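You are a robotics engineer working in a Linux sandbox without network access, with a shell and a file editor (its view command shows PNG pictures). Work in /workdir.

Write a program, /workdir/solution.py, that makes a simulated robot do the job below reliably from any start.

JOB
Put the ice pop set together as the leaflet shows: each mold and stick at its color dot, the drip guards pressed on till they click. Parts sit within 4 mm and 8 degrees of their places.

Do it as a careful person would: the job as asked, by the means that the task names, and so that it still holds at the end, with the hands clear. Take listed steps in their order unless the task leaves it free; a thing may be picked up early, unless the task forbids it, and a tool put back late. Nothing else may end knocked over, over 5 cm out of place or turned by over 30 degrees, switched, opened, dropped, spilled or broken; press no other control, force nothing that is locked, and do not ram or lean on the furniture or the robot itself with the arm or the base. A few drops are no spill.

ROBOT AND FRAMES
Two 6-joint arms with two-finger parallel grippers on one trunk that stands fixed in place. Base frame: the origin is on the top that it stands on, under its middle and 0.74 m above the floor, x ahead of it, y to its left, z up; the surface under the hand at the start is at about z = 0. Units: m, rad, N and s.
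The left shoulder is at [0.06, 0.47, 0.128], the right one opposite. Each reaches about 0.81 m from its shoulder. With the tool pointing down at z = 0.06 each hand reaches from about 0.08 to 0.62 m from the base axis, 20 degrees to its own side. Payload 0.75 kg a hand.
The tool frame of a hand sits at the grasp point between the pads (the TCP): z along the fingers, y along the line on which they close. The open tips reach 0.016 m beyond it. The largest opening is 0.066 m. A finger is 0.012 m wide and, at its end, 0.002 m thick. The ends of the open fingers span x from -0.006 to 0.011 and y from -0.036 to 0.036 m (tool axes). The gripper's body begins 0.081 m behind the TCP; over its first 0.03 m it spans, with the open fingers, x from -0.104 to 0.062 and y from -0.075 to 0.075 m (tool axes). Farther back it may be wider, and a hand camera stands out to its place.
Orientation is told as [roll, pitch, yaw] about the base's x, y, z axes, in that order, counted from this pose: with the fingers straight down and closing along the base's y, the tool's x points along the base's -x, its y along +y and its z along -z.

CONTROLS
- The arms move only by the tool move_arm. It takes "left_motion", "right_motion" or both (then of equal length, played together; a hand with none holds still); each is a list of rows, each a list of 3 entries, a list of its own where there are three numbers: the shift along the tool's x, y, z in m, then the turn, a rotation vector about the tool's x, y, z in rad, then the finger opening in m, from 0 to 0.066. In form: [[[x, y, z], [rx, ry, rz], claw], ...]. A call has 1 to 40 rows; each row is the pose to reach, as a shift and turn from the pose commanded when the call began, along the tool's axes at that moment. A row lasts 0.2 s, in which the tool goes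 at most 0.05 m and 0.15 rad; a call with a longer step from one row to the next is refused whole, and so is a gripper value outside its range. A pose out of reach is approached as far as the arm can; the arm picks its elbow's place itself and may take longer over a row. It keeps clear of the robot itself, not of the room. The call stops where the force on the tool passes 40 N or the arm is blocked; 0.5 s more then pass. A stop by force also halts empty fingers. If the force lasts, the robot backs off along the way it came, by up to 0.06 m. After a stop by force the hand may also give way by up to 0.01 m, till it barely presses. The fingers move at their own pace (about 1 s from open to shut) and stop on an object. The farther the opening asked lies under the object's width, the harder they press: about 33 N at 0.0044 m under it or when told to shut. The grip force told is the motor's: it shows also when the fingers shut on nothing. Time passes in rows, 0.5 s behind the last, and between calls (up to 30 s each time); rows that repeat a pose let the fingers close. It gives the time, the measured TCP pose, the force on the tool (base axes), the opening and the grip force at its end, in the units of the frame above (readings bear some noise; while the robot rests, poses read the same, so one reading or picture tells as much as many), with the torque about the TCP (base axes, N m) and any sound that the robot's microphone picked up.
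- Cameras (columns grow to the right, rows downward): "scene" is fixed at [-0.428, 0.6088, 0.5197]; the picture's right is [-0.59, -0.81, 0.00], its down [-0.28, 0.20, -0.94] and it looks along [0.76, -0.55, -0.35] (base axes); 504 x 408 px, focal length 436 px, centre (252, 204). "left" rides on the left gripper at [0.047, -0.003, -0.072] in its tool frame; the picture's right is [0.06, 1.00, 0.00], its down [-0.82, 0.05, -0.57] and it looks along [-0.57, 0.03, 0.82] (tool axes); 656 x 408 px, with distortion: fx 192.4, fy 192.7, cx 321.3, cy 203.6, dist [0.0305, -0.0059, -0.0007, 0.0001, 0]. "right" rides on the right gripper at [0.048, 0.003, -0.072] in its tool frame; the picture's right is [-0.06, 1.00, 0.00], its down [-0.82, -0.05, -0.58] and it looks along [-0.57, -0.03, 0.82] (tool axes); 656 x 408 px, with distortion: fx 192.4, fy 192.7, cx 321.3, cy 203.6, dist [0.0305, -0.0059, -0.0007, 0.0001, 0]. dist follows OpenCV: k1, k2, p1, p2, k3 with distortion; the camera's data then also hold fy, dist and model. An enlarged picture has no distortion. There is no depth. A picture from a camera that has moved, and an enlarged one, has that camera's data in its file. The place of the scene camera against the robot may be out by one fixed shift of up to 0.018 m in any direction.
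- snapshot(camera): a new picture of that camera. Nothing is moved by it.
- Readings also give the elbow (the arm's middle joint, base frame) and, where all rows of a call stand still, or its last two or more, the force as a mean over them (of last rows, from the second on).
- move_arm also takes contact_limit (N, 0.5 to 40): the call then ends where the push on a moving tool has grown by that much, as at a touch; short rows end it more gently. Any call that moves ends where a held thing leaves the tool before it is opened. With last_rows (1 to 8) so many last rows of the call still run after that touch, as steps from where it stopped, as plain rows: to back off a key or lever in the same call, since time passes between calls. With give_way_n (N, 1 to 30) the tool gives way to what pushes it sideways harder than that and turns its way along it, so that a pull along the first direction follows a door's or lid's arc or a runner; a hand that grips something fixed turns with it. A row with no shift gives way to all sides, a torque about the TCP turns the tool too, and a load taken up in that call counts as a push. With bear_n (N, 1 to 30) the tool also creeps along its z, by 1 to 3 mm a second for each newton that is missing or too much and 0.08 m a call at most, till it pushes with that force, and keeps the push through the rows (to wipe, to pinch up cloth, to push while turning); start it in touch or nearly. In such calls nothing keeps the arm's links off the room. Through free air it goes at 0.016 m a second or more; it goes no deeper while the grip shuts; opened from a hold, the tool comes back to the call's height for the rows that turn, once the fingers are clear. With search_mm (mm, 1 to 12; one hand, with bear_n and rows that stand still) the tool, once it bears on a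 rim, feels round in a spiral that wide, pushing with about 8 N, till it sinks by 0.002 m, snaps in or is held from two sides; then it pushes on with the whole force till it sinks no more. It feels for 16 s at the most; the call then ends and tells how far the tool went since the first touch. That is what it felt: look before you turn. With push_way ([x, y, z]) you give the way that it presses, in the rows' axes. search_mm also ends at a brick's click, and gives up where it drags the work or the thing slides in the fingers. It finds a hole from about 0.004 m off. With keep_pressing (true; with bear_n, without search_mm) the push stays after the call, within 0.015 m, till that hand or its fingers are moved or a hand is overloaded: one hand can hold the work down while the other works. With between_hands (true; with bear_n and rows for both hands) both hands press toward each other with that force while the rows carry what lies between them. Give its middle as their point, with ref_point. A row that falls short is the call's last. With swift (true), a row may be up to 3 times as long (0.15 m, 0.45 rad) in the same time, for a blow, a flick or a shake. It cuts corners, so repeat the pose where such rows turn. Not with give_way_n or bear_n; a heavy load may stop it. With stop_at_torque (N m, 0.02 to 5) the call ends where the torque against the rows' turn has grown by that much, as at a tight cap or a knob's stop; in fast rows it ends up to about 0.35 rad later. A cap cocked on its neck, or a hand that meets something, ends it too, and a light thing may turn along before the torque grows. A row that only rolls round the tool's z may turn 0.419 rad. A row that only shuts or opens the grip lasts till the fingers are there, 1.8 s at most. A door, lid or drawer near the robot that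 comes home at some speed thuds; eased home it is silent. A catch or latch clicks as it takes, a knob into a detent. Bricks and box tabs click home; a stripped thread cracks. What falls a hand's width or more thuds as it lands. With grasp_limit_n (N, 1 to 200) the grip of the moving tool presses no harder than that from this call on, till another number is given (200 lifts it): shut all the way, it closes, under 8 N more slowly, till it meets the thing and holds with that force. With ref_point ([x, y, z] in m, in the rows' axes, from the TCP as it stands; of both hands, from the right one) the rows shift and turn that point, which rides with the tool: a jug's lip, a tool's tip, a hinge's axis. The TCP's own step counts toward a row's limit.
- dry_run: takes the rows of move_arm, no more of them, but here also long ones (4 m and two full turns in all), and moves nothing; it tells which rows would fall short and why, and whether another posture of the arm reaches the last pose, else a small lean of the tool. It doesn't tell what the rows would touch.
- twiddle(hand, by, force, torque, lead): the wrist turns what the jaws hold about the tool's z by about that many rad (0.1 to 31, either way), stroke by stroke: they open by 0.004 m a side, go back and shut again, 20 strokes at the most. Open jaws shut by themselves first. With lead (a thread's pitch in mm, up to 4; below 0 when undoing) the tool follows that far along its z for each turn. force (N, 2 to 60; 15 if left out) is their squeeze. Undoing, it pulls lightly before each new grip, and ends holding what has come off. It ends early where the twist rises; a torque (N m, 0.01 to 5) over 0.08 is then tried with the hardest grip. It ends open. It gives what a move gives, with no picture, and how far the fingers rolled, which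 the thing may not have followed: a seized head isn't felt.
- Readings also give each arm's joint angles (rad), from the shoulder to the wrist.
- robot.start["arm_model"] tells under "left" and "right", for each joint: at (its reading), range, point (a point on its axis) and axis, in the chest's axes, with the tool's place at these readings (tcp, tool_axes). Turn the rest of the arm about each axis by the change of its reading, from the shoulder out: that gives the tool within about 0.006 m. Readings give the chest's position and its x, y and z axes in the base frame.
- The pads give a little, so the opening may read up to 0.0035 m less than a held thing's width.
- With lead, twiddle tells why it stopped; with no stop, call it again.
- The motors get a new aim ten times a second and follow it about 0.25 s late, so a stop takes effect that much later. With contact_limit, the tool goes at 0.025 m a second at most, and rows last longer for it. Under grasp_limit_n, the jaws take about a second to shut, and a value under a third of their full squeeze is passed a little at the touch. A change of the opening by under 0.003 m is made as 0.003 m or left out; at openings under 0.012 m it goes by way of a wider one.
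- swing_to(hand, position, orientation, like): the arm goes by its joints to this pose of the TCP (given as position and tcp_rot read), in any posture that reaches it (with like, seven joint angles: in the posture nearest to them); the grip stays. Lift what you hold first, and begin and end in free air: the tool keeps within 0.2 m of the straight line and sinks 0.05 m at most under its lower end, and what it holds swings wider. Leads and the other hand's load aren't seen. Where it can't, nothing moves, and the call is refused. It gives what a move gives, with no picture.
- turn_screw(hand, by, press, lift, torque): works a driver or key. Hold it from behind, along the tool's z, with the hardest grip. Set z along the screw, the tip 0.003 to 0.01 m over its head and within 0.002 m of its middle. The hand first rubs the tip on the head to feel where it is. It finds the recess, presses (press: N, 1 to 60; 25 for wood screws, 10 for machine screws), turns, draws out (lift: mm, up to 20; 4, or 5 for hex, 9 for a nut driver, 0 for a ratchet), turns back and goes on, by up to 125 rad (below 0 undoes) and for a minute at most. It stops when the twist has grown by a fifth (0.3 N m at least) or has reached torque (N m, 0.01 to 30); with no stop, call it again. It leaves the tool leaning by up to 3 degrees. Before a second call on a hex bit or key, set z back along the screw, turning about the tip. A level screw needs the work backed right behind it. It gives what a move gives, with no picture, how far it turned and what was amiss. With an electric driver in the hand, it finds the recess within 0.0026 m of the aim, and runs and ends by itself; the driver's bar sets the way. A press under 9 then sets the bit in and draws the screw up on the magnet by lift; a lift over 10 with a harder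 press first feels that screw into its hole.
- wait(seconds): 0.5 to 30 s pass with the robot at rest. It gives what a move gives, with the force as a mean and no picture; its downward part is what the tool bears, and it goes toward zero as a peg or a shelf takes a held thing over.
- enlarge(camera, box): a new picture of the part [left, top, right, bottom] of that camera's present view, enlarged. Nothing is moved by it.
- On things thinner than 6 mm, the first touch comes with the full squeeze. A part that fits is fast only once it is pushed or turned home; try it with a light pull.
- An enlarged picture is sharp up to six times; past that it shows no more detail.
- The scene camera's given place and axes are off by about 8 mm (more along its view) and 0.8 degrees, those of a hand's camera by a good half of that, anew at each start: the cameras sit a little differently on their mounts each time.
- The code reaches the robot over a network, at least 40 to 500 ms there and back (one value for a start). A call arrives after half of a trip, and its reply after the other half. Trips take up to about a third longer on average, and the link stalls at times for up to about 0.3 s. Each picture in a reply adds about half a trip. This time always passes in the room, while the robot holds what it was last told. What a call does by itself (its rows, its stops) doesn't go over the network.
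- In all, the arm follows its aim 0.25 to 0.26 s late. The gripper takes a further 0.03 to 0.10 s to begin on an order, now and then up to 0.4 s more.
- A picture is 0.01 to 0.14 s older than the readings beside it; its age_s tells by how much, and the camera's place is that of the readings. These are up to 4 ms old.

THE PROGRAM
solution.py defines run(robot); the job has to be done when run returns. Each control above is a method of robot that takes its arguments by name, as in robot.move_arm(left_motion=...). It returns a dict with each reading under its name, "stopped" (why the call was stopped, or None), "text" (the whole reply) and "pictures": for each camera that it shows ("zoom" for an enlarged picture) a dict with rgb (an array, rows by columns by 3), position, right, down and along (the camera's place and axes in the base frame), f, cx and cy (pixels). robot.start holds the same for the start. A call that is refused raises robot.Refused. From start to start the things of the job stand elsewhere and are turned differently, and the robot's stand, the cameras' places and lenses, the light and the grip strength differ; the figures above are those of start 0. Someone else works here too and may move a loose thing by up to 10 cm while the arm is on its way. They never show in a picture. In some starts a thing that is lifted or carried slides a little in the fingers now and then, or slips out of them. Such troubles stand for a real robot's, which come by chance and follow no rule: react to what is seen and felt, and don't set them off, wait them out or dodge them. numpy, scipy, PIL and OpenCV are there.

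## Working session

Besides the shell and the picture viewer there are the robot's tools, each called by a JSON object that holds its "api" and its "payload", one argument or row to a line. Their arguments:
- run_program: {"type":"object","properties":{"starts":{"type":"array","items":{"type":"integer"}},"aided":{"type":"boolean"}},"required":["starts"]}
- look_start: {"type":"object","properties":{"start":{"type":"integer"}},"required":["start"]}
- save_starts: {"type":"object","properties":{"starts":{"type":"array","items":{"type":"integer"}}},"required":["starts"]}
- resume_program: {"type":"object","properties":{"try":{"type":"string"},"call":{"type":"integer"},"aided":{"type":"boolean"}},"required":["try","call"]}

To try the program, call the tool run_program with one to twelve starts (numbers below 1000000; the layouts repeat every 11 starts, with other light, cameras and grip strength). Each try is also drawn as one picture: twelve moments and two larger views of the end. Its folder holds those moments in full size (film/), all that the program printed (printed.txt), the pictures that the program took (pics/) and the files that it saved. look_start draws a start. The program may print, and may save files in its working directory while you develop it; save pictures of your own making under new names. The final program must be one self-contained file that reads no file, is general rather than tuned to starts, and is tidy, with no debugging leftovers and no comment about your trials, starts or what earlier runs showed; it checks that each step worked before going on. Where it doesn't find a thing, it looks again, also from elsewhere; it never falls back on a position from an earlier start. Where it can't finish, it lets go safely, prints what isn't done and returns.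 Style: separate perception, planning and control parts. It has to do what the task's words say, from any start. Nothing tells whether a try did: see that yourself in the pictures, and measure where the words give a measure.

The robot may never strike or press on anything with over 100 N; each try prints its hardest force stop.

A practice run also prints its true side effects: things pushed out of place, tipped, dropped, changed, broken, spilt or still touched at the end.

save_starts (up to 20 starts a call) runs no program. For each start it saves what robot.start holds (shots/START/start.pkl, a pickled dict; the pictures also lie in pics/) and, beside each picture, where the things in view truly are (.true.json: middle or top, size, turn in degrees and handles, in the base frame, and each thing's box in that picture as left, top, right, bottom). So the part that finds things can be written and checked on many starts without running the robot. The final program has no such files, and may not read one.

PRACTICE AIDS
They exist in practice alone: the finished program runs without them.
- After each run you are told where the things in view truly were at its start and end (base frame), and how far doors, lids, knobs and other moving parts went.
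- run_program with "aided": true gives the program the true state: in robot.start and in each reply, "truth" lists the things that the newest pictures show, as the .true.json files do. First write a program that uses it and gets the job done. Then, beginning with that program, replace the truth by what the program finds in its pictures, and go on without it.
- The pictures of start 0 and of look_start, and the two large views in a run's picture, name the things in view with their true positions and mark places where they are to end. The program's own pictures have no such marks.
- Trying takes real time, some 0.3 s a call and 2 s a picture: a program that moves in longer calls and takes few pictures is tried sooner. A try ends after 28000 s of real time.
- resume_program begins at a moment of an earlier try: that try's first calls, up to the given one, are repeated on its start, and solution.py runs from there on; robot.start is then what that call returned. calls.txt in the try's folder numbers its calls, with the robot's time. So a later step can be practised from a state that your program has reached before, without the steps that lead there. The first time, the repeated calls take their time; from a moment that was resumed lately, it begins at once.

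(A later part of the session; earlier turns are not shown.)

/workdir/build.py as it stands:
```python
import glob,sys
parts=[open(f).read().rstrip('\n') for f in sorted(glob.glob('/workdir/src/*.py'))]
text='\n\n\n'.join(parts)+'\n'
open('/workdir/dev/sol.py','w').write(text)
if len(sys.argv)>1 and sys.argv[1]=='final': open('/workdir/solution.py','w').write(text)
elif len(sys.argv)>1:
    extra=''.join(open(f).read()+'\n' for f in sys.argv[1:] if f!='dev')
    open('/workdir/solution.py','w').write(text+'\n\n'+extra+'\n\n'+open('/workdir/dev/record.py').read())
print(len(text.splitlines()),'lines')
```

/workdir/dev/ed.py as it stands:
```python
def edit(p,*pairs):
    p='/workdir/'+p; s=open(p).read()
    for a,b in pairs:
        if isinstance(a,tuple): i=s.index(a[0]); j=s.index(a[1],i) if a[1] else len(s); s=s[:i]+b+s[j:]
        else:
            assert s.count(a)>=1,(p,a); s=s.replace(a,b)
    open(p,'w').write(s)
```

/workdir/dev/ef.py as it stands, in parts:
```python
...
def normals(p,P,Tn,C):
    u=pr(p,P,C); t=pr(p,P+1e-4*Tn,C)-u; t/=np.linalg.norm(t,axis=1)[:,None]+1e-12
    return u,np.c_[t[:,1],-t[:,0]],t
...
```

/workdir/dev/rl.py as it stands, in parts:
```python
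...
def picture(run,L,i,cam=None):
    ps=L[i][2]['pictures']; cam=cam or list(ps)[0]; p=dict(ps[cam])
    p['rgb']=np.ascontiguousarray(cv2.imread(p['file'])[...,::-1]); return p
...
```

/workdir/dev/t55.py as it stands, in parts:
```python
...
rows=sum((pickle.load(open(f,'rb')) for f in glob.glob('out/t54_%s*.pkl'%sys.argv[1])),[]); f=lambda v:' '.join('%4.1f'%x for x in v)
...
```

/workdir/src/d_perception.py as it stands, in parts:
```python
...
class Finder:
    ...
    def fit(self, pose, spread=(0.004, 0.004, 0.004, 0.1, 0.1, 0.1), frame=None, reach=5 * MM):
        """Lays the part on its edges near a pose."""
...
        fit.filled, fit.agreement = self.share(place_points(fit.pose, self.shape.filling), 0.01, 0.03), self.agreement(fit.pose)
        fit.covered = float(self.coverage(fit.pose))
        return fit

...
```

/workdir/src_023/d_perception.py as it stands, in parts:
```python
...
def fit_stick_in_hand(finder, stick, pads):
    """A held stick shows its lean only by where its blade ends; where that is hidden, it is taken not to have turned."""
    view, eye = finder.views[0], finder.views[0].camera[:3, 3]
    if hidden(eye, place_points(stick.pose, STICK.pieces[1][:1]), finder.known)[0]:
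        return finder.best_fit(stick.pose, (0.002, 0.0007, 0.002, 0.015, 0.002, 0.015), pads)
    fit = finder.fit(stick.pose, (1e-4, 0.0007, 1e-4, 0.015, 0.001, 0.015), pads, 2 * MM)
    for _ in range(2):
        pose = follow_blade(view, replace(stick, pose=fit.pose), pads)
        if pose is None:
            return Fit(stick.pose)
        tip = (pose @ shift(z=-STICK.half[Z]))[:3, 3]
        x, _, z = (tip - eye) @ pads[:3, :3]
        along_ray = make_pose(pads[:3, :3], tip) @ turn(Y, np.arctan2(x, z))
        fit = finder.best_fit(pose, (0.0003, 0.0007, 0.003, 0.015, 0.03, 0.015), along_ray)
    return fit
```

```bash
cd /workdir; cat src/d_perception.py
```

```text
# ---------------------------------------------------------------------------------------------------------------------
# Perception
# ---------------------------------------------------------------------------------------------------------------------

NEAR_BOX, WIDE_BOX = (130, 0, 526, 246), (60, 0, 596, 333)
UNSEEN, DARK, OTHER, TABLE, WOOD, WHITE, RED, ORANGE, GREEN, BLUE = range(10)
UNDECIDED = 0.58
P = dict(xz=0.002, y=0.0007, it=1, ray=0.001, near=5, tries=10, m2=0.06, in0=1, in1=1, dr0=0.5, dr1=0.15, cov=1.0, sup=0.15, fill=0.2, margin=0.08, cross=1, foot=0.01, rays=300)
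VIEW_PLAY = 0.5 * MM
TINTS = {RED: (1.3, -0.05), ORANGE: (0.55, -0.85), GREEN: (-0.55, -0.7), BLUE: (-0.55, 0.45)}
COLOUR_NAMES = {RED: "red", ORANGE: "orange", GREEN: "green", BLUE: "blue"}


def tints(rgb, blur=1.0):
    """For each pixel the logarithms of red over green and of blue over green, and of the brightest of the three."""
    logs = np.log(cv2.GaussianBlur(rgb, (0, 0), blur).astype(np.float32) + 8)
    return logs[..., ::2] - logs[..., 1:2], logs.max(-1)


class Palette:
    """The tint of the table in one camera, as its views show it, and that of white things, which follows from it."""
    USUAL_TABLE = (-0.085, -0.075)
    BETWEEN_ARMS = np.stack(combinations(np.arange(-0.05, 0.45, 0.005), np.arange(-0.5, 0.5, 0.005), [0.0]), -1)

    def __init__(self, views=()):
        samples = [[self.USUAL_TABLE] * 20]
        for view in views:
            row, column, shown = view.locate(self.BETWEEN_ARMS)
            samples.append(tints(view.rgb)[0][row[shown], column[shown]])
        red, blue = np.vstack(samples).T
        greenish, steps = (red + blue < -0.06) & (np.abs(red - blue) < 0.25), np.arange(-0.5, 0.5, 0.01)
        counts = cv2.GaussianBlur(np.histogram2d(red[greenish], blue[greenish], bins=steps)[0], (0, 0), 2.5)
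        self.table = steps[list(np.unravel_index(counts.argmax(), counts.shape))] + 0.005
        self.white = (self.table[0] - self.table[1] + 0.03) * np.array([0.5, -0.5])

    def labels(self, rgb):
        tint, light = tints(rgb)
        red, blue = np.moveaxis(tint - np.float32(self.white), -1, 0)
        smooth = cv2.blur(tint, (3, 3))
        # Lamps and shadows shift a tint between warm and cool, but hardly between green and magenta.
        metric = np.array([[1 / 0.2, 1 / 0.07], [-1 / 0.2, 1 / 0.07]], np.float32)
        from_table, from_white = [length((smooth - np.float32(centre)) @ metric) for centre in (self.table, self.white)]
        reddest_wood = 0.57 - 0.31 * np.exp(np.minimum(light - 5.55, 0) / 0.45)
        rules = {DARK: light < np.log(np.where(red > 0.3, 50, 36)), RED: (red > 0.35) & (blue > 0.1 - 0.68 * red),
                 GREEN: (red < -0.2) & (blue < -0.3), BLUE: (red < 0.05) & (blue > np.maximum(0.18, red + 0.43)),
                 ORANGE: (red > reddest_wood) & (blue < -0.4 * red), WOOD: (red > 0.06) & (blue < -0.22) & (red - blue > 0.34),
                 TABLE: (from_table < from_white) & (from_table < 2.6), WHITE: from_white < 2.4}
        return np.select(list(rules.values()), list(rules), OTHER).astype(np.uint8)

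    def purity(self, rgb, colour):
        """How much of a colour these pixels have: about 1 on a part of that colour, about 0 on grey."""
        logs, usual = np.log(rgb + np.float32(8)), np.array(TINTS[colour])
        return (logs[..., ::2] - logs[..., 1:2] - self.white) @ usual / (usual @ usual)


def camera_pose(picture):
    axes = Rotation.from_matrix(np.column_stack([picture["right"], picture["down"], picture["along"]]))
    return make_pose(axes.as_matrix(), picture["position"])


class View:
    """An enlarged, hence undistorted, picture of a hand's camera."""

    def __init__(self, picture, calibration, joints, opening):
        self.rgb, self.calibration, self.joints, self.opening = picture["rgb"], calibration, joints, opening
        self.focal, self.centre = picture["f"], np.array([picture["cx"], picture["cy"]]) - 0.5
        self.update()

    def update(self, finger_margin=1.5 * MM):
        """Takes the camera's place, and where the fingers hide the scene, from the present calibration."""
        self.camera = self.calibration.camera(self.joints)
        self.labels = self.calibration.palette.labels(self.rgb)
        self.mask([finger_corners(self.opening, sign) for sign in (-1, 1)], finger_margin)

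    def mask(self, fingers, margin):
        self.free = np.ones(self.rgb.shape[:2], np.uint8)
        for corners in [box_surface(HAND_BOXES[0], 1.0), *fingers]:
            seen = place_points(invert(self.calibration.eye), corners)
            seen = (seen[:, None] + margin * np.array([(1, 1, 0), (1, -1, 0), (-1, 1, 0), (-1, -1, 0)])).reshape(-1, 3)
            cv2.fillConvexPoly(self.free, cv2.convexHull(self.pixels(seen).round().astype(np.int32)), 0)
        self.free[:3], self.free[-3:], self.free[:, :3], self.free[:, -3:] = 0, 0, 0, 0

    def between_fingers(self):
        """The same view for a held part, of which the fingers hide nothing."""
        view = copy(self)
        view.mask([], 0.0)
        return view

    def pixels(self, seen):
        """Where points in the camera's frame fall in the picture."""
        return self.focal * seen[..., :2] / np.maximum(seen[..., 2:], 0.004) + self.centre

    def locate(self, points):
        """Row and column of points of the base frame, and whether the picture shows that place."""
        back = invert(self.camera)
        x, y, z = (back[:3, :3] @ points.reshape(-1, 3).T + back[:3, 3:]).astype(np.float32).reshape(3, *points.shape[:-1])
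        scale = np.float32(self.focal) / np.maximum(z, 0.004)
        row = np.clip(y * scale + np.float32(self.centre[Y] + 0.5), 0, self.free.shape[0] - 1).astype(np.int32)
        column = np.clip(x * scale + np.float32(self.centre[X] + 0.5), 0, self.free.shape[1] - 1).astype(np.int32)
        return row, column, (self.free[row, column] > 0) & (z > 0.02)

    def profiles(self, pixels, normals, offsets):
        """The picture's colours across edges, smoothed along them."""
        along = normals[:, None, ::-1] * (1, -1)
        across = pixels[:, None] + offsets[..., None] * normals[:, None]
        return sum(cv2.remap(self.rgb, (across + step * along).astype(np.float32), None, cv2.INTER_LINEAR,
                             borderMode=cv2.BORDER_REPLICATE).astype(np.float32) for step in (-1.5, -0.5, 0.5, 1.5)) / 4


@dataclass
class Fit:
    pose: np.ndarray
    quality: float = 0.0  # the share of the expected edges that were found; middling where few are expected
    support: float = 0.0  # their number
    information: np.ndarray = None  # how firmly they fix the pose
    filled: float = 0.0  # how well the part's colour fills it
    agreement: float = 0.0  # that, less how far the colour runs on round it
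    covered: float = 0.0  # how much of the patch of that colour it covers


@dataclass
class Edges:
    """Expected edges: how they move (pixels) with the pose and with the view, and the strength at offsets across each."""
    motion: np.ndarray
    offsets: np.ndarray
    strength: np.ndarray
    fitting: np.ndarray  # how well the colour inside suits the part
    weights: np.ndarray
    scale: np.ndarray


def hidden(eye, points, parts):
    """Which of the points lie behind one of the parts."""
    behind = np.zeros(len(points), bool)
    for part in parts:
        back = invert(part.pose)
        behind |= part.shape.hides(place_points(back, eye[None])[0], place_points(back, points))
    return behind


def in_holder(shape, pose):
    return shape is STICK and pose[Z, Z] > 0.9 and pose[Z, 3] < 0.075


def measure_edges(view, shape, colour, pose, frame, reach, hiders):
    to_camera = invert(view.camera) @ pose
    indices, outline = shape.edges_seen(invert(to_camera)[:3, 3])
    points = place_points(pose, shape.points[indices])
    shown = view.locate(points)[2] & ((points[:, Z] > 2 * STICK_HOLDER_HALF[Z] + 0.004) | (not in_holder(shape, pose)))
    shown[shown] = ~hidden(view.camera[:3, 3], points[shown], hiders)
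    if shown.sum() < 4:
        return None
    indices, outline, points = indices[shown], outline[shown], points[shown]
    seen = place_points(to_camera, shape.points[indices])
    pixels, scale = view.pixels(seen), view.focal / seen[:, Z]
    along = (view.pixels(seen + 1e-4 * shape.directions[indices] @ to_camera[:3, :3].T) - pixels) / 1e-4
    normals = unit(along)[:, ::-1] * (1, -1)
    outward = view.pixels(seen + 1e-4 * (shape.first + shape.second)[indices] @ to_camera[:3, :3].T) - pixels
    normals[(normals * outward).sum(1) < 0] *= -1
    offsets = np.linspace(-1, 1, 41) * np.maximum(reach * scale, 4.0)[:, None]
    half_step = np.maximum(0.8, 0.5 * (offsets[:, 1:2] - offsets[:, :1]))
    outer, inner = view.profiles(pixels, normals, offsets + half_step), view.profiles(pixels, normals, offsets - half_step)
    change, fitting = np.log((outer + 20) / (inner + 20)), np.ones_like(offsets)
    if colour in TINTS:
        inside, outside = [view.calibration.palette.purity(side[outline], colour) for side in (inner, outer)]
        fitting[outline] = np.clip(5 * inside + P['in0'], P['in1'], 1) * np.clip(P['dr0'] + 8 * (inside - outside), P['dr1'], 1)
    light = change.mean(-1)
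    strength = np.hypot(light, 1.5 * length(change - light[..., None]))
    push = np.column_stack([normals, -(normals * seen[:, :2]).sum(1) / seen[:, Z]]) * scale[:, None]
    push = push @ (invert(view.camera) @ frame)[:3, :3]
    motion = np.hstack([push, np.cross(place_points(invert(frame), points), push), normals * scale[:, None]])
    weights = shape.lengths[indices] * length(along) / scale / (2.5 * MM)
    weights *= 1 + P['cross'] * normals[:, Y] ** 2
    return Edges(motion, offsets, strength, fitting, weights * np.where(outline | (shape.kinds[indices] == MARK), 1, 0.3), scale)


def edge_peaks(edges):
    """Places and merits (0 to 1) of the strength's peaks across each edge."""
    before, at, after = edges.strength[:, :-2], edges.strength[:, 1:-1], edges.strength[:, 2:]
    step = edges.offsets[:, 1:2] - edges.offsets[:, :1]
    places = edges.offsets[:, 1:-1] + step * np.clip(0.5 * (before - after) / np.minimum(before - 2 * at + after, -1e-6), -1, 1)
    merits = np.clip((at - 0.025) / 0.1, 0, 1) * (at / (at.max(1, keepdims=True) + 1e-6)) ** 0.3
    return places, merits * edges.fitting[:, 1:-1] * ((at > before) & (at >= after))


def search_twist(edges, spread, random):
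    """Samples its way to the twist that lays the most edges on peaks; for starts too rough to refine."""
    merits = np.pad(edge_peaks(edges)[1], ((0, 0), (1, 1)))
    motion = edges.motion[:, :6] / (edges.offsets[:, 1:2] - edges.offsets[:, :1])
    mean, covariance, rows = np.zeros(6), np.diag(np.square(spread)), np.arange(len(motion))
    for width in (5, 3.5, 2.5, 1.8, 1.3, 1):
        nearness = np.exp(-0.5 * ((np.arange(41)[:, None] - np.arange(41)) / width) ** 2)
        reward = np.pad((merits[:, :, None] * nearness).max(1), ((0, 0), (1, 1)), constant_values=0.1)
        samples = random.multivariate_normal(mean, covariance, 400, method="eigh")
        columns = np.clip(samples @ motion.T + 21.5, 0, 42).astype(int)
        scores = reward[rows, columns] @ edges.weights / edges.weights.sum() - 0.004 * np.square(samples / spread).sum(1)
        best = samples[np.argsort(-scores)[:30]]
        mean, covariance = best.mean(0), 1.3 * np.cov(best.T) + 0.1 * covariance
    return mean


def fit_edges(shape, colour, pose, views, spread, frame, reach, hiders):
    """Lays a shape on the edges in the views. It may shift and turn by about `spread` along the axes of `frame`.

    Several views need not agree exactly: each may also shift a little in its own plane.
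    """
    frame = shift(*pose[:3, 3]) if frame is None else frame
    spread = np.r_[spread, np.full(2 * len(views), VIEW_PLAY if len(views) > 1 else 1e-6)]
    start, state, random = invert(frame) @ pose, np.zeros(len(spread)), np.random.default_rng(0)
    reaches = [reach * 0.5 ** step for step in range(6) if reach * 0.5 ** step > 2 * MM] + [2 * MM, 1 * MM]
    for stage, reach in enumerate(reaches):
        moved, found = frame @ from_twist(state[:6]), []
        for index, (view, play) in enumerate(zip(views, state[6:].reshape(-1, 2))):
            edges = measure_edges(view, shape, colour, shift(*view.camera[:3, :2] @ play) @ moved @ start,
                                  make_pose(frame[:3, :3], moved[:3, 3]), reach, hiders)
            if edges is not None:
                edges.motion = np.hstack([edges.motion[:, :6], np.kron(np.eye(len(views))[index], edges.motion[:, 6:])])
                found.append(vars(edges).values())
        if not found:
            return Fit(pose, UNDECIDED)
        edges, before = Edges(*map(np.concatenate, zip(*found))), state
        if stage == 0 and reach > 3 * MM:
            state = np.r_[search_twist(edges, spread[:6], random), state[6:]]
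        places, merits = edge_peaks(edges)
        finest = np.hypot(0.45, 0.15 * MM * edges.scale)
        for share in (0.2, 0.14, 0.1, 0.1, 0, 0, 0) if stage == len(reaches) - 1 else (0.2, 0.15, 0.1, 0.1):
            width = np.maximum(share * reach * edges.scale, finest)
            misses = places - (edges.motion @ (state - before))[:, None]
            likely = merits * np.exp(-0.5 * (misses / width[:, None]) ** 2)
            trust = edges.weights / (likely.sum(1) + 0.1) / width ** 2
            information = 0.25 * (edges.motion.T * trust * likely.sum(1)) @ edges.motion
            pull = 0.25 * edges.motion.T @ (trust * (likely * misses).sum(1)) - state / spread ** 2
            state = state + np.linalg.solve(information + np.diag(spread ** -2.0), pull)
    hits = np.minimum(3 * merits, 1) * np.exp(-0.5 * (misses / (1.5 * finest[:, None])) ** 4)
    support = hits.max(1) @ edges.weights
    return Fit(frame @ from_twist(state[:6]) @ start, (support + 6 * UNDECIDED) / (edges.weights.sum() + 6), support,
               information[:6, :6])


def labels_at(view, labels, points):
    row, column, shown = view.locate(points)
    return labels[row, column] * shown


def covered_by(view, pose, pieces):
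    """The pixels that convex pieces in this pose cover."""
    covered = np.zeros_like(view.labels)
    for corners in pieces:
        seen = place_points(invert(view.camera) @ pose, corners)
        if seen[:, Z].min() > 0.01:
            outline = cv2.convexHull(view.pixels(seen).round().astype(np.int32))
            cv2.fillConvexPoly(covered, outline, 1)
            cv2.polylines(covered, [outline], True, 1, 3)
    return covered > 0


def unexplained(view, known, colour=None):
    """The view's labels without what the known parts cover; the given colour stays where they have another."""
    labels = view.labels.copy()
    for part in known:
        labels[covered_by(view, part.pose, part.shape.pieces) & ((labels != colour) | (part.colour == colour))] = UNSEEN
        if part.shape is STAND:
            labels[covered_by(view, part.pose, DOTS)] = UNSEEN
    return labels


class Finder:
    """Looks for a part of one shape and colour: first where the colour agrees in all views, then by its edges."""

    def __init__(self, shape, colour, views, known=()):
        self.shape, self.colour, self.views, self.known = shape, colour, views, known
        self.labels = [unexplained(view, known, colour) for view in views]
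        self.around = rounded_outline(shape.half[X] + 0.012, shape.half[Y] + 0.012, 0.012, 0, 2)
        self.weights = np.array([0, 0.1, 0.7, 1, 1, 1] + [0.5] * 4, np.float32)
        self.weights[colour] = 1
        self.patches = []

    def share(self, points, doubt=0.3, hope=0.0):
        """The share of each row of points that has the colour, over all views and a fraction of one that is assumed."""
        count = np.full(points.shape[:-2], points.shape[-2])
        hits, total = hope * count, (hope + doubt) * count
        for view, labels in zip(self.views, self.labels):
            found = labels_at(view, labels, points)
            hits, total = hits + (found == self.colour).sum(-1), total + self.weights[found].sum(-1)
        return hits / total

    def agreement(self, poses, count=None):
        """How well the colour fills the part in these poses and ends round it."""
        halo = 0.7 if self.colour == WHITE else 0.2
        return self.share(place_points(poses, self.shape.filling[:count])) - halo * self.share(place_points(poses, self.around))

    def sample_patches(self, spot):
        """Samples, in each view, the rays of the patch of the colour that lies most nearly on a spot."""
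        steps = np.linspace(-1, 1, 81) * (length(self.shape.half) + 0.012)
        plane = np.stack(np.meshgrid(steps, steps, [0.0]), -1)[:, :, 0]
        off_centre, random, self.patches = length(plane) / steps[-1], np.random.default_rng(0), []
        for view, labels in zip(self.views, self.labels):
            eye = view.camera[:3, 3]
            points = spot + plane @ Rotation.align_vectors([spot - eye], [[0, 0, 1]])[0].as_matrix().T
            coloured = (labels_at(view, labels, points) == self.colour) & (off_centre < 1)
            patches, count = ndimage.label(coloured)
            if count:
                sizes = np.bincount(patches.ravel(), np.exp(-4 * off_centre.ravel() ** 2))[1:]
                chosen = points[np.isin(patches, 1 + np.flatnonzero(sizes > 0.3 * sizes.max()))]
                self.patches.append((eye, random.permutation(chosen)[:P['rays']] - eye))

    def coverage(self, poses, count=None):
        """The share of the patches that the part covers in these poses."""
        back = invert(poses.reshape(-1, 4, 4))
        met = [self.shape.met_by(place_points(back, eye[None])[:, 0], rays[:count] @ np.swapaxes(back[:, :3, :3], 1, 2))
               for eye, rays in self.patches]
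        return (np.hstack(met).mean(1) if met else np.ones(len(back))).reshape(poses.shape[:-2])

    def clashes(self, poses):
        """Whether the part, in these poses, takes up room that a known part has."""
        points = place_points(poses, self.shape.filling[:16])
        inside = np.zeros(points.shape[:-1], bool)
        for part in self.known:
            near = length(poses[..., :3, 3] - part.pose[:3, 3]) < length(part.shape.half)
            if self.shape is not STICK or part.shape is STICK:
                for block in part.blocks():
                    inside[near] |= block.distance(points[near].reshape(-1, 3)).reshape(-1, 16) < 0
        return inside.mean(-1) > 0.55

    def guesses(self, supports, count, yaw_step):
        """Poses at rest on these points that agree with the colour, the best first."""
        random, poses = np.random.default_rng(0), []
        for axis, angle in RESTS[self.shape]:
            rest = self.shape.resting(turn(axis, angle * DEG))
            middle = place_points(rest, self.shape.filling).mean(0)
            centres = supports + (0, 0, middle[Z])
            centres = random.permutation(centres[self.share(centres[:, None]) > 0.4])[:count * 8 // len(RESTS[self.shape])]
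            yaws = np.arange(0, 360 if angle % 180 or self.shape is STAND else 180, yaw_step) * DEG
            poses.append((shift(*centres.T)[:, None] @ turn(Z, yaws) @ shift(*-middle) @ rest).reshape(-1, 4, 4))
        poses = np.concatenate(poses)
        scores = self.agreement(poses, 16)
        scores[scores > 0.35] *= ~self.clashes(poses[scores > 0.35])
        order = np.argsort(-scores)
        return poses[order[scores[order] > 0.35]]

    def spots(self, supports):
        """The places where such a part may lie, the likeliest first."""
        centres, spots = self.guesses(supports, 200, 30)[:, :3, 3], []
        while len(centres):
            spots.append(centres[0])
            centres = centres[length(centres[:, :2] - centres[0, :2]) > 0.7 * length(self.shape.half[:2]) + 0.015]
        return spots

    def polish(self, pose):
        """Samples its way to the nearby pose that agrees best with the colour."""
        spread = np.array([0.005, 0.005, 0.003, 0.1, 0.1, 0.15]) * (1, 1, *[self.shape is not STAND] * 3, 1) + 1e-6
        random, mean, width, frame = np.random.default_rng(0), np.zeros(6), spread, shift(*pose[:3, 3])
        for _ in range(5):
            twists = random.normal(mean, width, (120, 6))
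            poses = frame @ from_twist(twists) @ invert(frame) @ pose
            sunk = np.maximum(-place_points(poses, self.shape.filling)[..., Z].min(1), 0)
            scores = self.agreement(poses) + self.coverage(poses) - 0.003 * np.square(twists / spread).sum(1) - 10 * sunk
            best = twists[np.argsort(-scores)[:15]]
            mean, width = best.mean(0), 0.8 * best.std(0) + 0.3 * width
        return frame @ from_twist(mean) @ invert(frame) @ pose

    def fit(self, pose, spread=(0.004, 0.004, 0.004, 0.1, 0.1, 0.1), frame=None, reach=5 * MM):
        """Lays the part on its edges near a pose."""
        fit = fit_edges(self.shape, self.colour, pose, self.views, spread, frame, reach, self.known)
        fit.filled, fit.agreement = self.share(place_points(fit.pose, self.shape.filling), 0.01, 0.03), self.agreement(fit.pose)
        fit.covered = float(self.coverage(fit.pose))
        return fit

    def best_fit(self, pose, spread, frame=None):
        """The better of a fit that stays near a pose and one that looks farther."""
        return max((self.fit(pose, spread, frame, reach) for reach in (2 * MM, 5 * MM)), key=lambda fit: fit.quality)

    def identify(self, supports, spot):
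        """The best fit, in whatever way of lying, near a spot."""
        self.sample_patches(spot)
        near = length(supports[:, :2] - spot[:2]) < 0.02 + 0.2 * length(self.shape.half)
        poses, fits = self.guesses(supports[near], 150, 15)[:6000], [Fit(shift(*spot))]
        poses = poses[np.argsort(-self.agreement(poses, 16) - self.coverage(poses, 30))]
        while len(poses) and len(fits) < (5 if self.shape is STAND else 20):
            fits.append(self.fit(self.polish(poses[0])))
            alike = np.einsum("ji,nji->ni", poses[0, :3, :3], poses[:, :3, :3])
            poses = poses[(alike[:, Z] < 0.93) | ((alike[:, X] if self.shape is STAND else np.abs(alike[:, X])) < 0.9)]
        random = np.random.default_rng(0)
        middle, heights = shift(*self.shape.pieces[0].mean(0)), np.unique(supports[near, Z].round(3))

        def merit(fit):
            afloat = np.abs(place_points(fit.pose, self.shape.corners)[:, Z].min() - heights).min(initial=1)
            return (fit.quality + 0.5 * (fit.agreement + fit.covered) + 0.1 * np.log(fit.support + 1)
                    - np.clip(30 * afloat - 0.08, 0, 0.2))

        for attempt in range(24 if len(fits) > 1 and self.shape is not STAND else 0):
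            fits.sort(key=merit, reverse=True)
            over = middle @ turn(Y, np.pi * (attempt % 4 == 0)) @ invert(middle)
            fits.append(self.fit(fits[attempt % 3].pose @ over @ from_twist(random.normal(0, [0.002] * 3 + [0.12] * 3))))
        return max(fits, key=merit)


def sight_stand(view, guess):
    """The stand in a view whose camera may be some centimetres and degrees from where it is thought to be."""
    finder = Finder(STAND, WHITE, [view])
    fits = [finder.fit(guess @ turn(Z, flip), [0.008] * 3 + [0.04] * 3, view.camera, reach)
            for flip in (0, np.pi) for reach in (0.03, 0.015, 0.006)]
    return finder.fit(max(fits, key=lambda fit: fit.quality).pose, [0.01] * 3 + [0.1] * 3, reach=2 * MM)


def seek_stand(view, supports):
    """The stand anywhere on these points, in one view."""
    finder = Finder(STAND, WHITE, [view])
    fits = [sight_stand(view, finder.identify(supports, spot).pose) for spot in finder.spots(supports)[:2]]
    return max(fits, key=lambda fit: fit.quality, default=Fit(None))


def refit(part, view, known):
    """A part that should be within some millimetres of its pose."""
    finder, flat = Finder(part.shape, part.colour, [view], known), part.shape.settled(part.pose)
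    if part.fixed:
        return finder.best_fit(part.pose, (0.003, 0.003, 0.0005, 0.004, 0.004, 0.03))
    if flat is None or part.shape is STICK:
        return finder.best_fit(part.pose, (0.003, 0.003, 0.002, 0.04, 0.04, 0.05))
    return finder.best_fit(flat, (0.003, 0.003, 0.002, 1e-4, 1e-4, 0.05))


def follow_blade(view, stick, pads):
    """A held stick's pose, turned about its handle till it ends where its colour is seen to end; else None."""
    to_camera, flat = invert(view.camera), np.abs(pads[:3, Y] @ stick.pose[:3, :3]) < 0.7
    handle, blade = place_points(stick.pose, STICK.pieces[0] * flat), STICK.pieces[1] * flat
    rows = view.pixels(place_points(to_camera, handle))[:, Y]
    way = np.sign(view.pixels((to_camera @ stick.pose @ shift(z=-STICK.half[Z]))[:3, 3])[Y] - rows.mean())
    pivot = make_pose(pads[:3, :3], handle[np.argmax(way * rows)])
    poses = pivot @ turn(Y, np.arange(-45, 45, 0.15) * DEG) @ invert(pivot) @ stick.pose
    tips = blade[np.argmax(way * view.pixels(place_points(to_camera @ poses, blade))[..., Y] - 1e4 * (blade[:, Z] > 0), 1)]
    line = view.pixels(place_points(to_camera @ poses, np.linspace(tips * (1, 1, 0) + (0, 0, 0.013), tips, 80, axis=1)))
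    clear = (way * line[..., Y] > max(way * rows) + 3) & ((line > 0) & (line < np.array(view.free.shape[::-1]) - 1)).all(-1)
    column, row = np.moveaxis(np.where(clear[..., None], line.round(), 0).astype(int), -1, 0)
    coloured = view.calibration.palette.purity(cv2.GaussianBlur(view.rgb, (0, 0), 0.5)[row, column], stick.colour) > 0.25
    reaches = (np.where(coloured, 1, -2) * clear * length(np.gradient(line, axis=1))).sum(1)
    return poses[np.argmax(reaches)] if reaches.max() > 5 else None


def foot_shows(view, part, known):
    """Whether a view shows the lower end of a part."""
    eye, shape = view.camera[:3, 3], part.shape
    indices = shape.edges_seen(place_points(invert(part.pose), eye[None])[0])[0]
    foot = place_points(part.pose, shape.points[indices[shape.points[indices, Z] < 0.5 * MM - shape.half[Z]]])
    return bool((view.locate(foot)[2] & ~hidden(eye, foot, known)).any())


def lay_in_hand(finder, pose, pads, turned):
    """Lays a held part on its edges. Unless it has turned, its lean between the pads changes only if its foot shows."""
    view, part = finder.views[0], Part(finder.shape, finder.colour, pose)
    foot = foot_shows(view, part, finder.known)
    lean = 0.08 if turned or part.shape is GUARD else 0.01 if foot and part.shape is MOLD else 1e-4
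    fit = finder.best_fit(pose, (P['xz'], P['y'], P['xz'], 0.015, lean, 0.015), pads)
    if part.shape is not STICK or not foot:
        return fit
    for _ in range(P['it']):
        pose = follow_blade(view, replace(part, pose=fit.pose), pads)
        if pose is None:
            return Fit(fit.pose)
        tip = (pose @ shift(z=-STICK.half[Z]))[:3, 3]
        x, _, z = (tip - view.camera[:3, 3]) @ pads[:3, :3]
        along_ray = make_pose(pads[:3, :3], tip) @ turn(Y, np.arctan2(x, z))
        fit = finder.best_fit(pose, (0.0003, 0.0007, P['ray'], 0.015, 0.02, 0.015), along_ray)
    return fit


def fit_in_hand(view, part, pads, known):
    """A held part. It can only have slid or turned between the pads, and is taken to have done no more than shows."""
    def merit(fit):
        return fit.quality + P['sup'] * np.log(fit.support + 1) + P['fill'] * fit.filled + P['cov'] * fit.covered

    finder = Finder(part.shape, part.colour, [view.between_fingers()], known)
    if part.colour != WHITE:
        finder.sample_patches(pads[:3, 3])
    best, steps = lay_in_hand(finder, part.pose, pads, False), np.arange(-18, 19, 2) * MM
    for turned in (False,) if part.shape is STICK else (False, True):
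        if best.quality > 0.9 and best.covered > 0.99:
            break
        moves = np.column_stack(combinations(steps, steps, np.arange(-96, 97, 6) * DEG if turned else [0.0]))
        poses = pads @ shift(moves[:, 0], 0, moves[:, 1]) @ turn(Y, moves[:, 2]) @ invert(pads) @ part.pose
        scores = finder.share(place_points(poses, part.shape.filling)) + finder.coverage(poses, 60)
        order, fits = np.argsort(P['near'] * length(moves * (1, 1, 0.005)) - scores), []
        while len(order) and len(fits) < P['tries']:
            fits.append(lay_in_hand(finder, poses[order[0]], pads, turned))
            order = order[length((moves[order] - moves[order[0]]) * (1, 1, 0.03)) > 0.0045]
        if max(map(merit, fits)) > merit(best) + P['margin'] + P['m2'] * turned:
            best = max(fits, key=merit)
    return best
```

```bash
cd /workdir; cat src/e_calibration.py src/e_scene.py; cat dev/ed.py dev/all.sh mk.sh
```

```text
class Calibration:
    """Where an arm truly is for its readings: offsets of its joints, of its camera's mount and of its base."""
    SPREAD = np.array([0.02, 0.02, 0.02, 0.05, 0.03, 0.03] + [0.005] * 3 + [0.008] * 3 + [0.003] * 3 + [0.006] * 3)

    def __init__(self, side, mount, palette, errors=np.zeros(18)):
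        self.side, self.mount, self.palette = side, mount, palette
        self.adopt(errors)

    def adopt(self, errors):
        self.errors = errors
        self.base = shift(*SHOULDER[self.side]) @ from_twist(errors[12:]) @ shift(*-SHOULDER[self.side])
        self.eye = self.mount @ from_twist(errors[6:12])

    def links(self, joints):
        return [self.base @ pose for pose in link_poses(self.side, joints + self.errors[:6])]

    def tool(self, joints):
        return self.base @ tool_pose(self.side, joints + self.errors[:6])

    def camera(self, joints):
        return self.tool(joints) @ self.eye

    def joints(self, tool):
        return solve_joints(self.side, invert(self.base) @ tool) - self.errors[:6]

    def sensitivity(self, joints, stand):
        """How the stand seems to shift and turn (in its own frame) for each error, then for a move on the table."""
        seen = invert(self.camera(joints)) @ stand
        changed = [Calibration(self.side, self.mount, None, self.errors + step).camera(joints) for step in 1e-5 * np.eye(18)]
        slopes = np.moveaxis(to_twist(invert(seen) @ invert(np.array(changed)) @ stand), 0, -1) / 1e-5
        return np.concatenate([slopes, np.broadcast_to(np.eye(6)[:, [0, 1, 5]], slopes.shape[:-1] + (3,))], -1)


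class Sighting:
    """The stand as one view shows it: its pose in the camera's frame, and how firmly (in its own frame)."""
    NOISE = np.array([0.4 * MM, 0.4 * MM, 0.5 * MM, 0.003, 0.002, 0.002])

    def __init__(self, view, fit):
        rotation = np.kron(np.eye(2), fit.pose[:3, :3])
        doubt = np.linalg.inv(rotation.T @ fit.information @ rotation + np.eye(6)) + np.diag(self.NOISE ** 2)
        self.view, self.seen = view, invert(view.camera) @ fit.pose
        self.firmness, self.misfit = np.linalg.cholesky(np.linalg.inv(doubt)).T, 0.0


def calibrate(calibrations, sightings):
    """Finds the errors with which all sightings show the stand in one place on the table; returns that place."""
    spread = np.concatenate([Calibration.SPREAD] * len(calibrations) + [np.full(3, 100)])
    stand = levelled(sightings[-1].view.camera @ sightings[-1].seen, STAND.half[Z])
    for tolerance in (np.inf, 30, 10, 5, 4, 4):
        errors = np.concatenate([calibration.errors for calibration in calibrations] + [np.zeros(3)])
        information, pull = np.diag(spread ** -2.0), -errors / spread ** 2
        for sighting in sightings:
            calibration, joints = sighting.view.calibration, sighting.view.joints
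            miss = sighting.firmness @ to_twist(invert(stand) @ calibration.camera(joints) @ sighting.seen)
            slope = np.zeros((6, len(spread)))
            columns = np.r_[18 * calibrations.index(calibration) + np.arange(18), -3:0]
            slope[:, columns] = sighting.firmness @ calibration.sensitivity(joints, stand)
            sighting.misfit = length(miss)
            trust = 1 / (1 + (sighting.misfit / tolerance) ** 2)
            information, pull = information + trust * slope.T @ slope, pull + trust * slope.T @ miss
        *steps, (x, y, yaw) = np.split(np.linalg.solve(information, pull), 18 * np.arange(1, len(calibrations) + 1))
        for calibration, step in zip(calibrations, steps):
            calibration.adopt(calibration.errors + step)
        stand = stand @ shift(x, y) @ turn(Z, yaw)
    return stand


def read_dots(stand, views):
    """The colour of the dot at each slot."""
    dots = place_points(stand, np.array([rounded_outline(0.004, 0.004, 0.004, 0.009) + (x, DOT_Y, 0) for x in SLOT_X]))
    labels = np.hstack([labels_at(view, view.labels, dots) for view in views])
    return max(itertools.permutations(COLOUR_NAMES), key=lambda order: (labels == np.array(order)[:, None]).sum())
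CELL = 0.005
CELLS = np.stack(np.meshgrid(np.arange(-0.5, 0.9, CELL), np.arange(-0.9, 0.9, CELL), 0.0, indexing="ij"), -1)[:, :, 0]
FARTHEST = 0.6
TALLEST = 0.27


def without_specks(mask, size):
    """The part of a mask of cells that a disc of this size can sweep."""
    disc = cv2.getStructuringElement(cv2.MORPH_ELLIPSE, (round(size / CELL) | 1,) * 2)
    return cv2.morphologyEx(mask.astype(np.uint8), cv2.MORPH_OPEN, disc) > 0


def signed_distance(mask):
    return CELL * (ndimage.distance_transform_edt(~mask) - ndimage.distance_transform_edt(mask))


def large_patches(mask, area):
    patches, count = ndimage.label(mask)
    return [patches == index for index in 1 + np.flatnonzero(np.bincount(patches.ravel())[1:] * CELL ** 2 > area)]


def cells_under(blocks, margin):
    under = np.zeros(CELLS.shape[:2], bool)
    for block in blocks:
        near = length(CELLS[..., :2] - block.pose[:2, 3]) < length(block.half) + margin
        under[near] |= block.distance(CELLS[near] + (0, 0, block.pose[Z, 3])) < margin
    return under


def cells_shown(view, cells):
    return view.locate(cells)[2] & (length(cells - view.camera[:3, 3]) < FARTHEST)


class Ground:
    """A map of the table: how far it reaches, where it is bare, where boards lie and where something tall may stand."""

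    def __init__(self, views, parts):
        labels = np.array([labels_at(view, unexplained(view, parts), CELLS) * cells_shown(view, CELLS) for view in views])
        seen, table, wood = (labels > DARK).sum(0), (labels == TABLE).sum(0), (labels == WOOD).sum(0)
        feet = cells_under([block for block in FIXED_BLOCKS if block.pose[Z, 3] < 0.05], 0.0)
        surely = np.any([feet] + large_patches(without_specks(table > 0.6 * seen, 0.03), 0.015), 0)
        top, whole = np.zeros((2, *feet.shape), np.uint8)
        outline = cv2.convexHull(np.argwhere(surely.T).astype(np.int32))
        cv2.fillConvexPoly(top, outline, 1)
        cv2.fillConvexPoly(whole, cv2.boxPoints(cv2.minAreaRect(outline)).round().astype(np.int32), 1)
        self.inward = -signed_distance(top > 0)
        bare, wooden = (table > 0.3 * seen) & (self.inward > 0), (wood > 0.3 * seen) & (self.inward > 0)
        self.boards = [block for patch in large_patches(without_specks(wooden, 0.01), 0.012) for block in self.board(patch)]
        known = bare | wooden | cells_under([block for part in parts for block in part.blocks()] + self.boards, 0.008)
        self.bare = signed_distance(~bare | cells_under(self.boards, 0.0) | feet)
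        self.tall = signed_distance(without_specks(~known & (whole > 0) & (signed_distance(feet) > 0.03), 0.035)) - 0.01
        self.open = ~without_specks(~known, 0.13) & (self.inward > 0) & ~feet

    @staticmethod
    def board(patch):
        """The blocks of the board that a wooden patch of cells shows."""
        centre, size, angle = cv2.minAreaRect(CELLS[patch][:, :2].astype(np.float32))
        pose, half = shift(*centre) @ turn(Z, (angle + 90 * (size[X] > size[Y])) * DEG), np.sort(size) / 2
        holders = MOLD_HOLDERS if length(half - MOLD_BOARD_HALF) < min(0.02, length(half - STICK_BOARD_HALF)) else []
        return [Block(pose, (*half, BOARD_TOP), 0.01)] + [Block(pose @ holder, MOLD_HOLDER_HALF) for holder in holders]

    def gaps(self, points):
        """How far the points are from anything tall and from walls, which may stand a little beyond the table."""
        index = np.clip(((points[..., :2] - CELLS[0, 0, :2]) / CELL + 0.5).astype(int), 0, np.array(CELLS.shape[:2]) - 1)
        row, column = index[..., 0], index[..., 1]
        return np.minimum(self.inward[row, column] + 0.07, np.maximum(self.tall[row, column], points[..., Z] - TALLEST))


class Scene:
    """What is known of the table and of the parts on it."""

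    def __init__(self):
        self.parts, self.dots, self.clicked = [], (), set()
        self.ground, self.first_seen, self.riders = None, [], []

    @property
    def stand(self):
        return next((part for part in self.parts if part.shape is STAND), None)

    def others(self, *parts):
        return [part for part in self.parts if part not in parts]

    def blocks(self, *without):
        """The obstacles on the table; a stick that was first seen upright stands in a holder."""
        holders = [Block(shift(*part.pose[:2, 3], STICK_HOLDER_HALF[Z]) @ turn(Z, heading_of(part.pose)), STICK_HOLDER_HALF)
                   for part in self.first_seen if in_holder(part.shape, part.pose)]
        return self.ground.boards + holders + [block for part in self.others(*without) for block in part.blocks()]

    def colour(self, shape, slot):
        return WHITE if shape is GUARD else self.dots[slot]

    def missing(self, shape):
        """The colours of the parts of this shape whose place is not known."""
        colours = [self.colour(shape, slot) for slot in range(len(self.dots))]
        for part in self.parts:
            if part.shape is shape:
                colours.remove(part.colour)
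        return colours

    def seated(self, shape, slot):
        """The part of this shape that sits at a slot, if any does."""
        return next((part for part in self.parts if part.shape is shape and (part.slot == slot or shape is STAND)), None)

    def seat(self, shape, slot):
        """The pose that a part is to have at a slot, or None while its base is not there."""
        base = self.seated(STEPS[shape].base, slot)
        return None if base is None else base.pose @ seat_on_base(shape, slot)

    def open_seats(self, shape):
        """For each slot that is ready for a part of this shape: the pose that it is to have."""
        return {slot: self.seat(shape, slot) for slot in range(len(self.dots))
                if self.seated(STEPS[shape].base, slot) and not self.seated(shape, slot)}

    def borne_by(self, base):
        """The seated parts that rest on a part, directly or not."""
        above = list(STEPS)[[STAND, *STEPS].index(base.shape):]
        return [part for part in self.parts
                if part.slot is not None and part.shape in above and (part.slot == base.slot or base.shape is STAND)]

    def move(self, part, pose):
        """Takes in a new pose of a part. What is fixed stays level, and what it bears moves along."""
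        change = (levelled(pose, part.pose[Z, 3]) if part.fixed else pose) @ invert(part.pose)
        for moved in [part] + self.borne_by(part):
            moved.pose = change @ moved.pose

    def forget(self, part):
        borne = self.borne_by(part)
        if part.shape is STAND:
            self.riders = [replace(rider, pose=invert(part.pose) @ rider.pose) for rider in borne]
        self.parts = self.others(part, *borne)

    def add(self, part):
        """Takes in a part; if it is where it belongs, it counts as seated from now on."""
        part.slot = None
        if part.shape is STAND:
            part.pose = levelled(part.pose, STAND.half[Z])
            self.parts += [replace(rider, pose=part.pose @ rider.pose) for rider in self.riders]
        else:
            for slot, seat in self.open_seats(part.shape).items():
                if part.colour == self.colour(part.shape, slot) and sits(part.pose, seat, 4 * MM, 6 * DEG):
                    part.slot, part.pose = slot, levelled(part.pose, seat[Z, 3])
        self.parts.append(part)

    def supports(self, shape, near=(0, 0), within=np.inf):
        """The points on which a part of this shape may rest."""
        points = [CELLS[self.ground.open]]
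        if shape is not STAND:
            points += [CELLS[cells_under([block], 0.0) & self.ground.open] + (0, 0, block.pose[Z, 3] + block.half[Z])
                       for block in self.blocks() if block.pose[Z, Z] > 0.99]
            points += [seat[:3, 3] + rounded_outline(0.001, 0.001, 0.001, -shape.half[Z]) for seat in self.open_seats(shape).values()]
        points = np.vstack(points)
        return points[length(points[:, :2] - near[:2]) < within]

    def free_spots(self, near, count):
        """Bare places with room round them, the nearest first."""
        spots = CELLS[(self.ground.bare > 0.045) & ~cells_under(self.blocks(), 0.055)]
        spots, chosen = spots[np.argsort(length(spots - near))], []
        while len(spots) and len(chosen) < count:
            chosen.append(spots[0])
            spots = spots[length(spots - spots[0]) > 0.06]
        return np.reshape(chosen, (-1, 3))


def sits(pose, seat, distance, angle):
    """Whether a part is this near to a pose, either way round."""
    distances, angles = apart(pose, seat @ turn(Z, np.array([0, np.pi])))
    return distances[0] < distance and angles.min() < angle
def edit(p,*pairs):
    p='/workdir/'+p; s=open(p).read()
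    for a,b in pairs:
        if isinstance(a,tuple): i=s.index(a[0]); j=s.index(a[1],i) if a[1] else len(s); s=s[:i]+b+s[j:]
        else:
            assert s.count(a)>=1,(p,a); s=s.replace(a,b)
    open(p,'w').write(s)
#!/bin/bash
# all.sh tag "options" starts...
export OMP_NUM_THREADS=1 OPENBLAS_NUM_THREADS=1; tag=$1; opt=$2; shift; shift; mkdir -p out
printf '%s\n' "$@" | xargs -P 2 -I{} sh -c "timeout 900 python sim.py {} $opt > out/$tag{}.txt 2>&1"
for n in "$@"; do echo "== $n"; grep -E "Trouble|RESULT|Not done|Error|SLIPS|MOVED" out/$tag$n.txt | sed 's/np.float64//g' | cut -c1-200 | uniq -c | tail -8; done
#!/bin/bash
# traced dev build
cd /workdir; python build.py dev dev/trace_hooks.py dev/x_trace.py "$@"
```

```bash
cd /workdir/dev; export OMP_NUM_THREADS=1 OPENBLAS_NUM_THREADS=1; cp -r ../src ../src_ctx9a; python - <<'E'
from ed import edit
edit('src/d_perception.py',
("P = dict(xz=0.002, y=0.0007, it=1, ray=0.001, near=5, tries=10, m2=0.06, in0=1, in1=1, dr0=0.5, dr1=0.15, cov=1.0, sup=0.15, fill=0.2, margin=0.08, cross=1, foot=0.01, rays=300)\n",""),
("np.clip(5 * inside + P['in0'], P['in1'], 1) * np.clip(P['dr0'] + 8 * (inside - outside), P['dr1'], 1)","np.clip(0.5 + 8 * (inside - outside), 0.15, 1)"),
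("    weights *= 1 + P['cross'] * normals[:, Y] ** 2\n","    weights *= 1 + view.row_stress * normals[:, Y] ** 2\n"),
("""        self.focal, self.centre = picture["f"], np.array([picture["cx"], picture["cy"]]) - 0.5
""","""        self.focal, self.centre = picture["f"], np.array([picture["cx"], picture["cy"]]) - 0.5
        self.row_stress = 0.0  # how much more the edges along the picture's rows count
"""),
('''        """The same view for a held part, of which the fingers hide nothing."""
        view = copy(self)
''','''        """The same view for a held part, of which the fingers hide nothing, and whose slides show across the rows."""
        view = copy(self)
        view.row_stress = 1.0
'''),
("[:P['rays']]","[:300]"),
("(P['xz'], P['y'], P['xz'], 0.015, lean, 0.015)","(0.0015, 0.001, 0.0015, 0.015, lean, 0.015)"),
("range(P['it'])","range(2)"),
("P['ray']","0.001"),
("fit.quality + P['sup'] * np.log(fit.support + 1) + P['fill'] * fit.filled + P['cov'] * fit.covered","fit.quality + 0.15 * np.log(fit.support + 1) + 0.1 * fit.filled + 0.7 * fit.covered"),
("P['near'] *","5 *"),("P['tries']","10"),("P['margin'] + P['m2'] * turned","0.08 + 0.06 * turned"))
E
cd ..; python build.py; grep -n "P\[" src/*.py; cd dev; cat t55.py | head -60; cat t60.py | head -70
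```

```text
2175 lines
import pickle,sys,glob,numpy as np
rows=sum((pickle.load(open(f,'rb')) for f in glob.glob('out/t54_%s*.pkl'%sys.argv[1])),[]); f=lambda v:' '.join('%4.1f'%x for x in v)
for name,sel in (('foot',lambda r:r['foot'] and not r['ins']),('blind',lambda r:not r['foot'] and not r['ins']),('inserted',lambda r:r['ins'])):
    rs=[r for r in rows if sel(r)]
    if rs: print(name,len(rs),*['%s med %s p90 %s'%(k,f(np.nanmedian(np.abs([r[k] for r in rs]),0)),f(np.nanpercentile(np.abs([r[k] for r in rs]),90,axis=0))) for k in('old','new')],'q %.2f (%.2f) min %.2f c %.2f dt %.1f'%(np.mean([r['q'] for r in rs]),np.mean([r['oq'] for r in rs]),min(r['q'] for r in rs),np.median([r['c'] for r in rs]),np.mean([r['dt'] for r in rs])))
print('refit q',np.percentile([r['rq'] for r in rows],[0,5,50]).round(2),np.percentile([r['orq'] for r in rows],[0,5,50]).round(2))
k=0
for r in rows:
    if (abs(r['new'][2])>2 or abs(r['new'][3])>1.8 or r['q']<.68) and k<int(sys.argv[2]): k+=1; print(r['run'],r['call'],r['i'],'lean %.0f w%.0f foot %d ins %d'%(r['lean'],r['w']*1000,r['foot'],r['ins']),'new',f(r['new']),'old',f(r['old']),'d',f(r['d'][[0,2]]*1000),f(r['d'][4:5]*57.3),'q%.2f c%.2f f%.2f'%(r['q'],r['c'],r['f']))
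"""t60.py kind 'k=v,k=v' ... : false alarms and recovery from slides and turns"""
import sys,pickle,numpy as np,sol as S,time
from sol import *
D=[d for d in pickle.load(open('out/hands.pkl','rb')) if sys.argv[1] in d['name']]; shape={'mold':MOLD,'stick':STICK,'guard':GUARD}[sys.argv[1]]
def view(d):
    v=d['view']; pal=Palette(); pal.table,pal.white=v['table'],v['white']
    return View(dict(rgb=cv2.imdecode(d['rgb'],1),f=d['f'],cx=d['c'][0]+.5,cy=d['c'][1]+.5),Calibration(v['side'],d['mount'],pal,v['errors']),v['joints'],v['opening'])
def known(d): return [Part({x.name:x for x in (STAND,MOLD,GUARD,STICK)}[p[0]],*p[1:]) for p in d['known']]
def clean(d):
    e=d['prior'][:3,3]-d['true']; return abs(e[2])<.0025 and (not d['gauge'] or length(e[:2])<.003) and abs(np.degrees(np.arccos(d['prior'][2,2]))-d['tilt'])<1.6
foot=shift(z=-shape.half[2])
def test(opt,step=1,show=0):
    base=dict(S.P); S.P.update({k:eval(v) for k,v in (x.split('=') for x in opt.split(',') if x)}); res={k:[] for k in('still','slide','turn','real')}; t0=time.time(); bad=[]
    for j,d in list(enumerate(D))[::step]:
        v=view(d); pads=d['pads']; rnd=np.random.default_rng(j); fit=lambda P:fit_in_hand(v,Part(shape,d['colour'],P),pads,known(d))
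        f=fit(d['prior']); ez=1000*(f.pose[2,3]-d['true'][2]); et=np.degrees(np.arccos(f.pose[2,2]))-d['tilt']
        if not clean(d):
            res['real'].append(abs(ez)<2.5 and abs(et)<3)
            if not res['real'][-1]: bad.append('real %s z%.1f t%.1f q%.2f'%(d['id'],ez,et,f.quality))
            continue
        res['still'].append((ez,et,f.quality))
        if abs(ez)>2.5 or abs(et)>1.8: bad.append('still %s z%.1f t%.1f'%(d['id'],ez,et)); continue
        F=Finder(shape,d['colour'],[v.between_fingers()]); blind=shape is not GUARD and not foot_shows(v.between_fingers(),Part(shape,0,f.pose),known(d))
        if j%2==0 or step>1: a=rnd.uniform(0,6.3); r=rnd.uniform(.003,.011); M=shift(r*np.cos(a),0,r*np.sin(a)); k='slide'
        if j%2==1: M=turn(Y,rnd.choice([-1,1])*rnd.choice([4,8,15,40,70])*DEG); k='turn'
        g=fit(pads@M@invert(pads)@d['prior']); e=1000*((g.pose@foot)[:3,3]-(f.pose@foot)[:3,3]); ok=length(e[:2])<1.5 and abs(e[2])<3; res[k].append((blind,ok))
        if not ok and not(blind and k=='turn'): bad.append('%s %s b%d M %s e %s q%.2f (%.2f) c%.2f'%(k,d['id'],blind,(to_twist(M)[[0,2,4]]*[1000,1000,57.3]).round(),e.round(1),g.quality,f.quality,g.covered))
    s=np.array(res['still']); r=lambda k,b:'%d/%d'%(sum(o for bl,o in res[k] if bl==b),sum(bl==b for bl,o in res[k]))
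    print('%-40s'%opt,'still bad %d/%d z %.2f+-%.2f q %.2f %.2f'%(sum((abs(s[:,0])>2.5)|(abs(s[:,1])>1.8)),len(s),np.median(s[:,0]),s[:,0].std(),s[:,2].mean(),s[:,2].min()),'| real %d/%d'%(sum(res['real']),len(res['real'])),'| slide',r('slide',0),r('slide',1),'| turn',r('turn',0),r('turn',1),'| %.0fs'%(time.time()-t0),flush=True)
    for b in bad[:show]: print('   ',b)
    S.P.update(base)
if __name__=='__main__':
    for opt in sys.argv[3:]: test(opt,show=int(sys.argv[2]))
```

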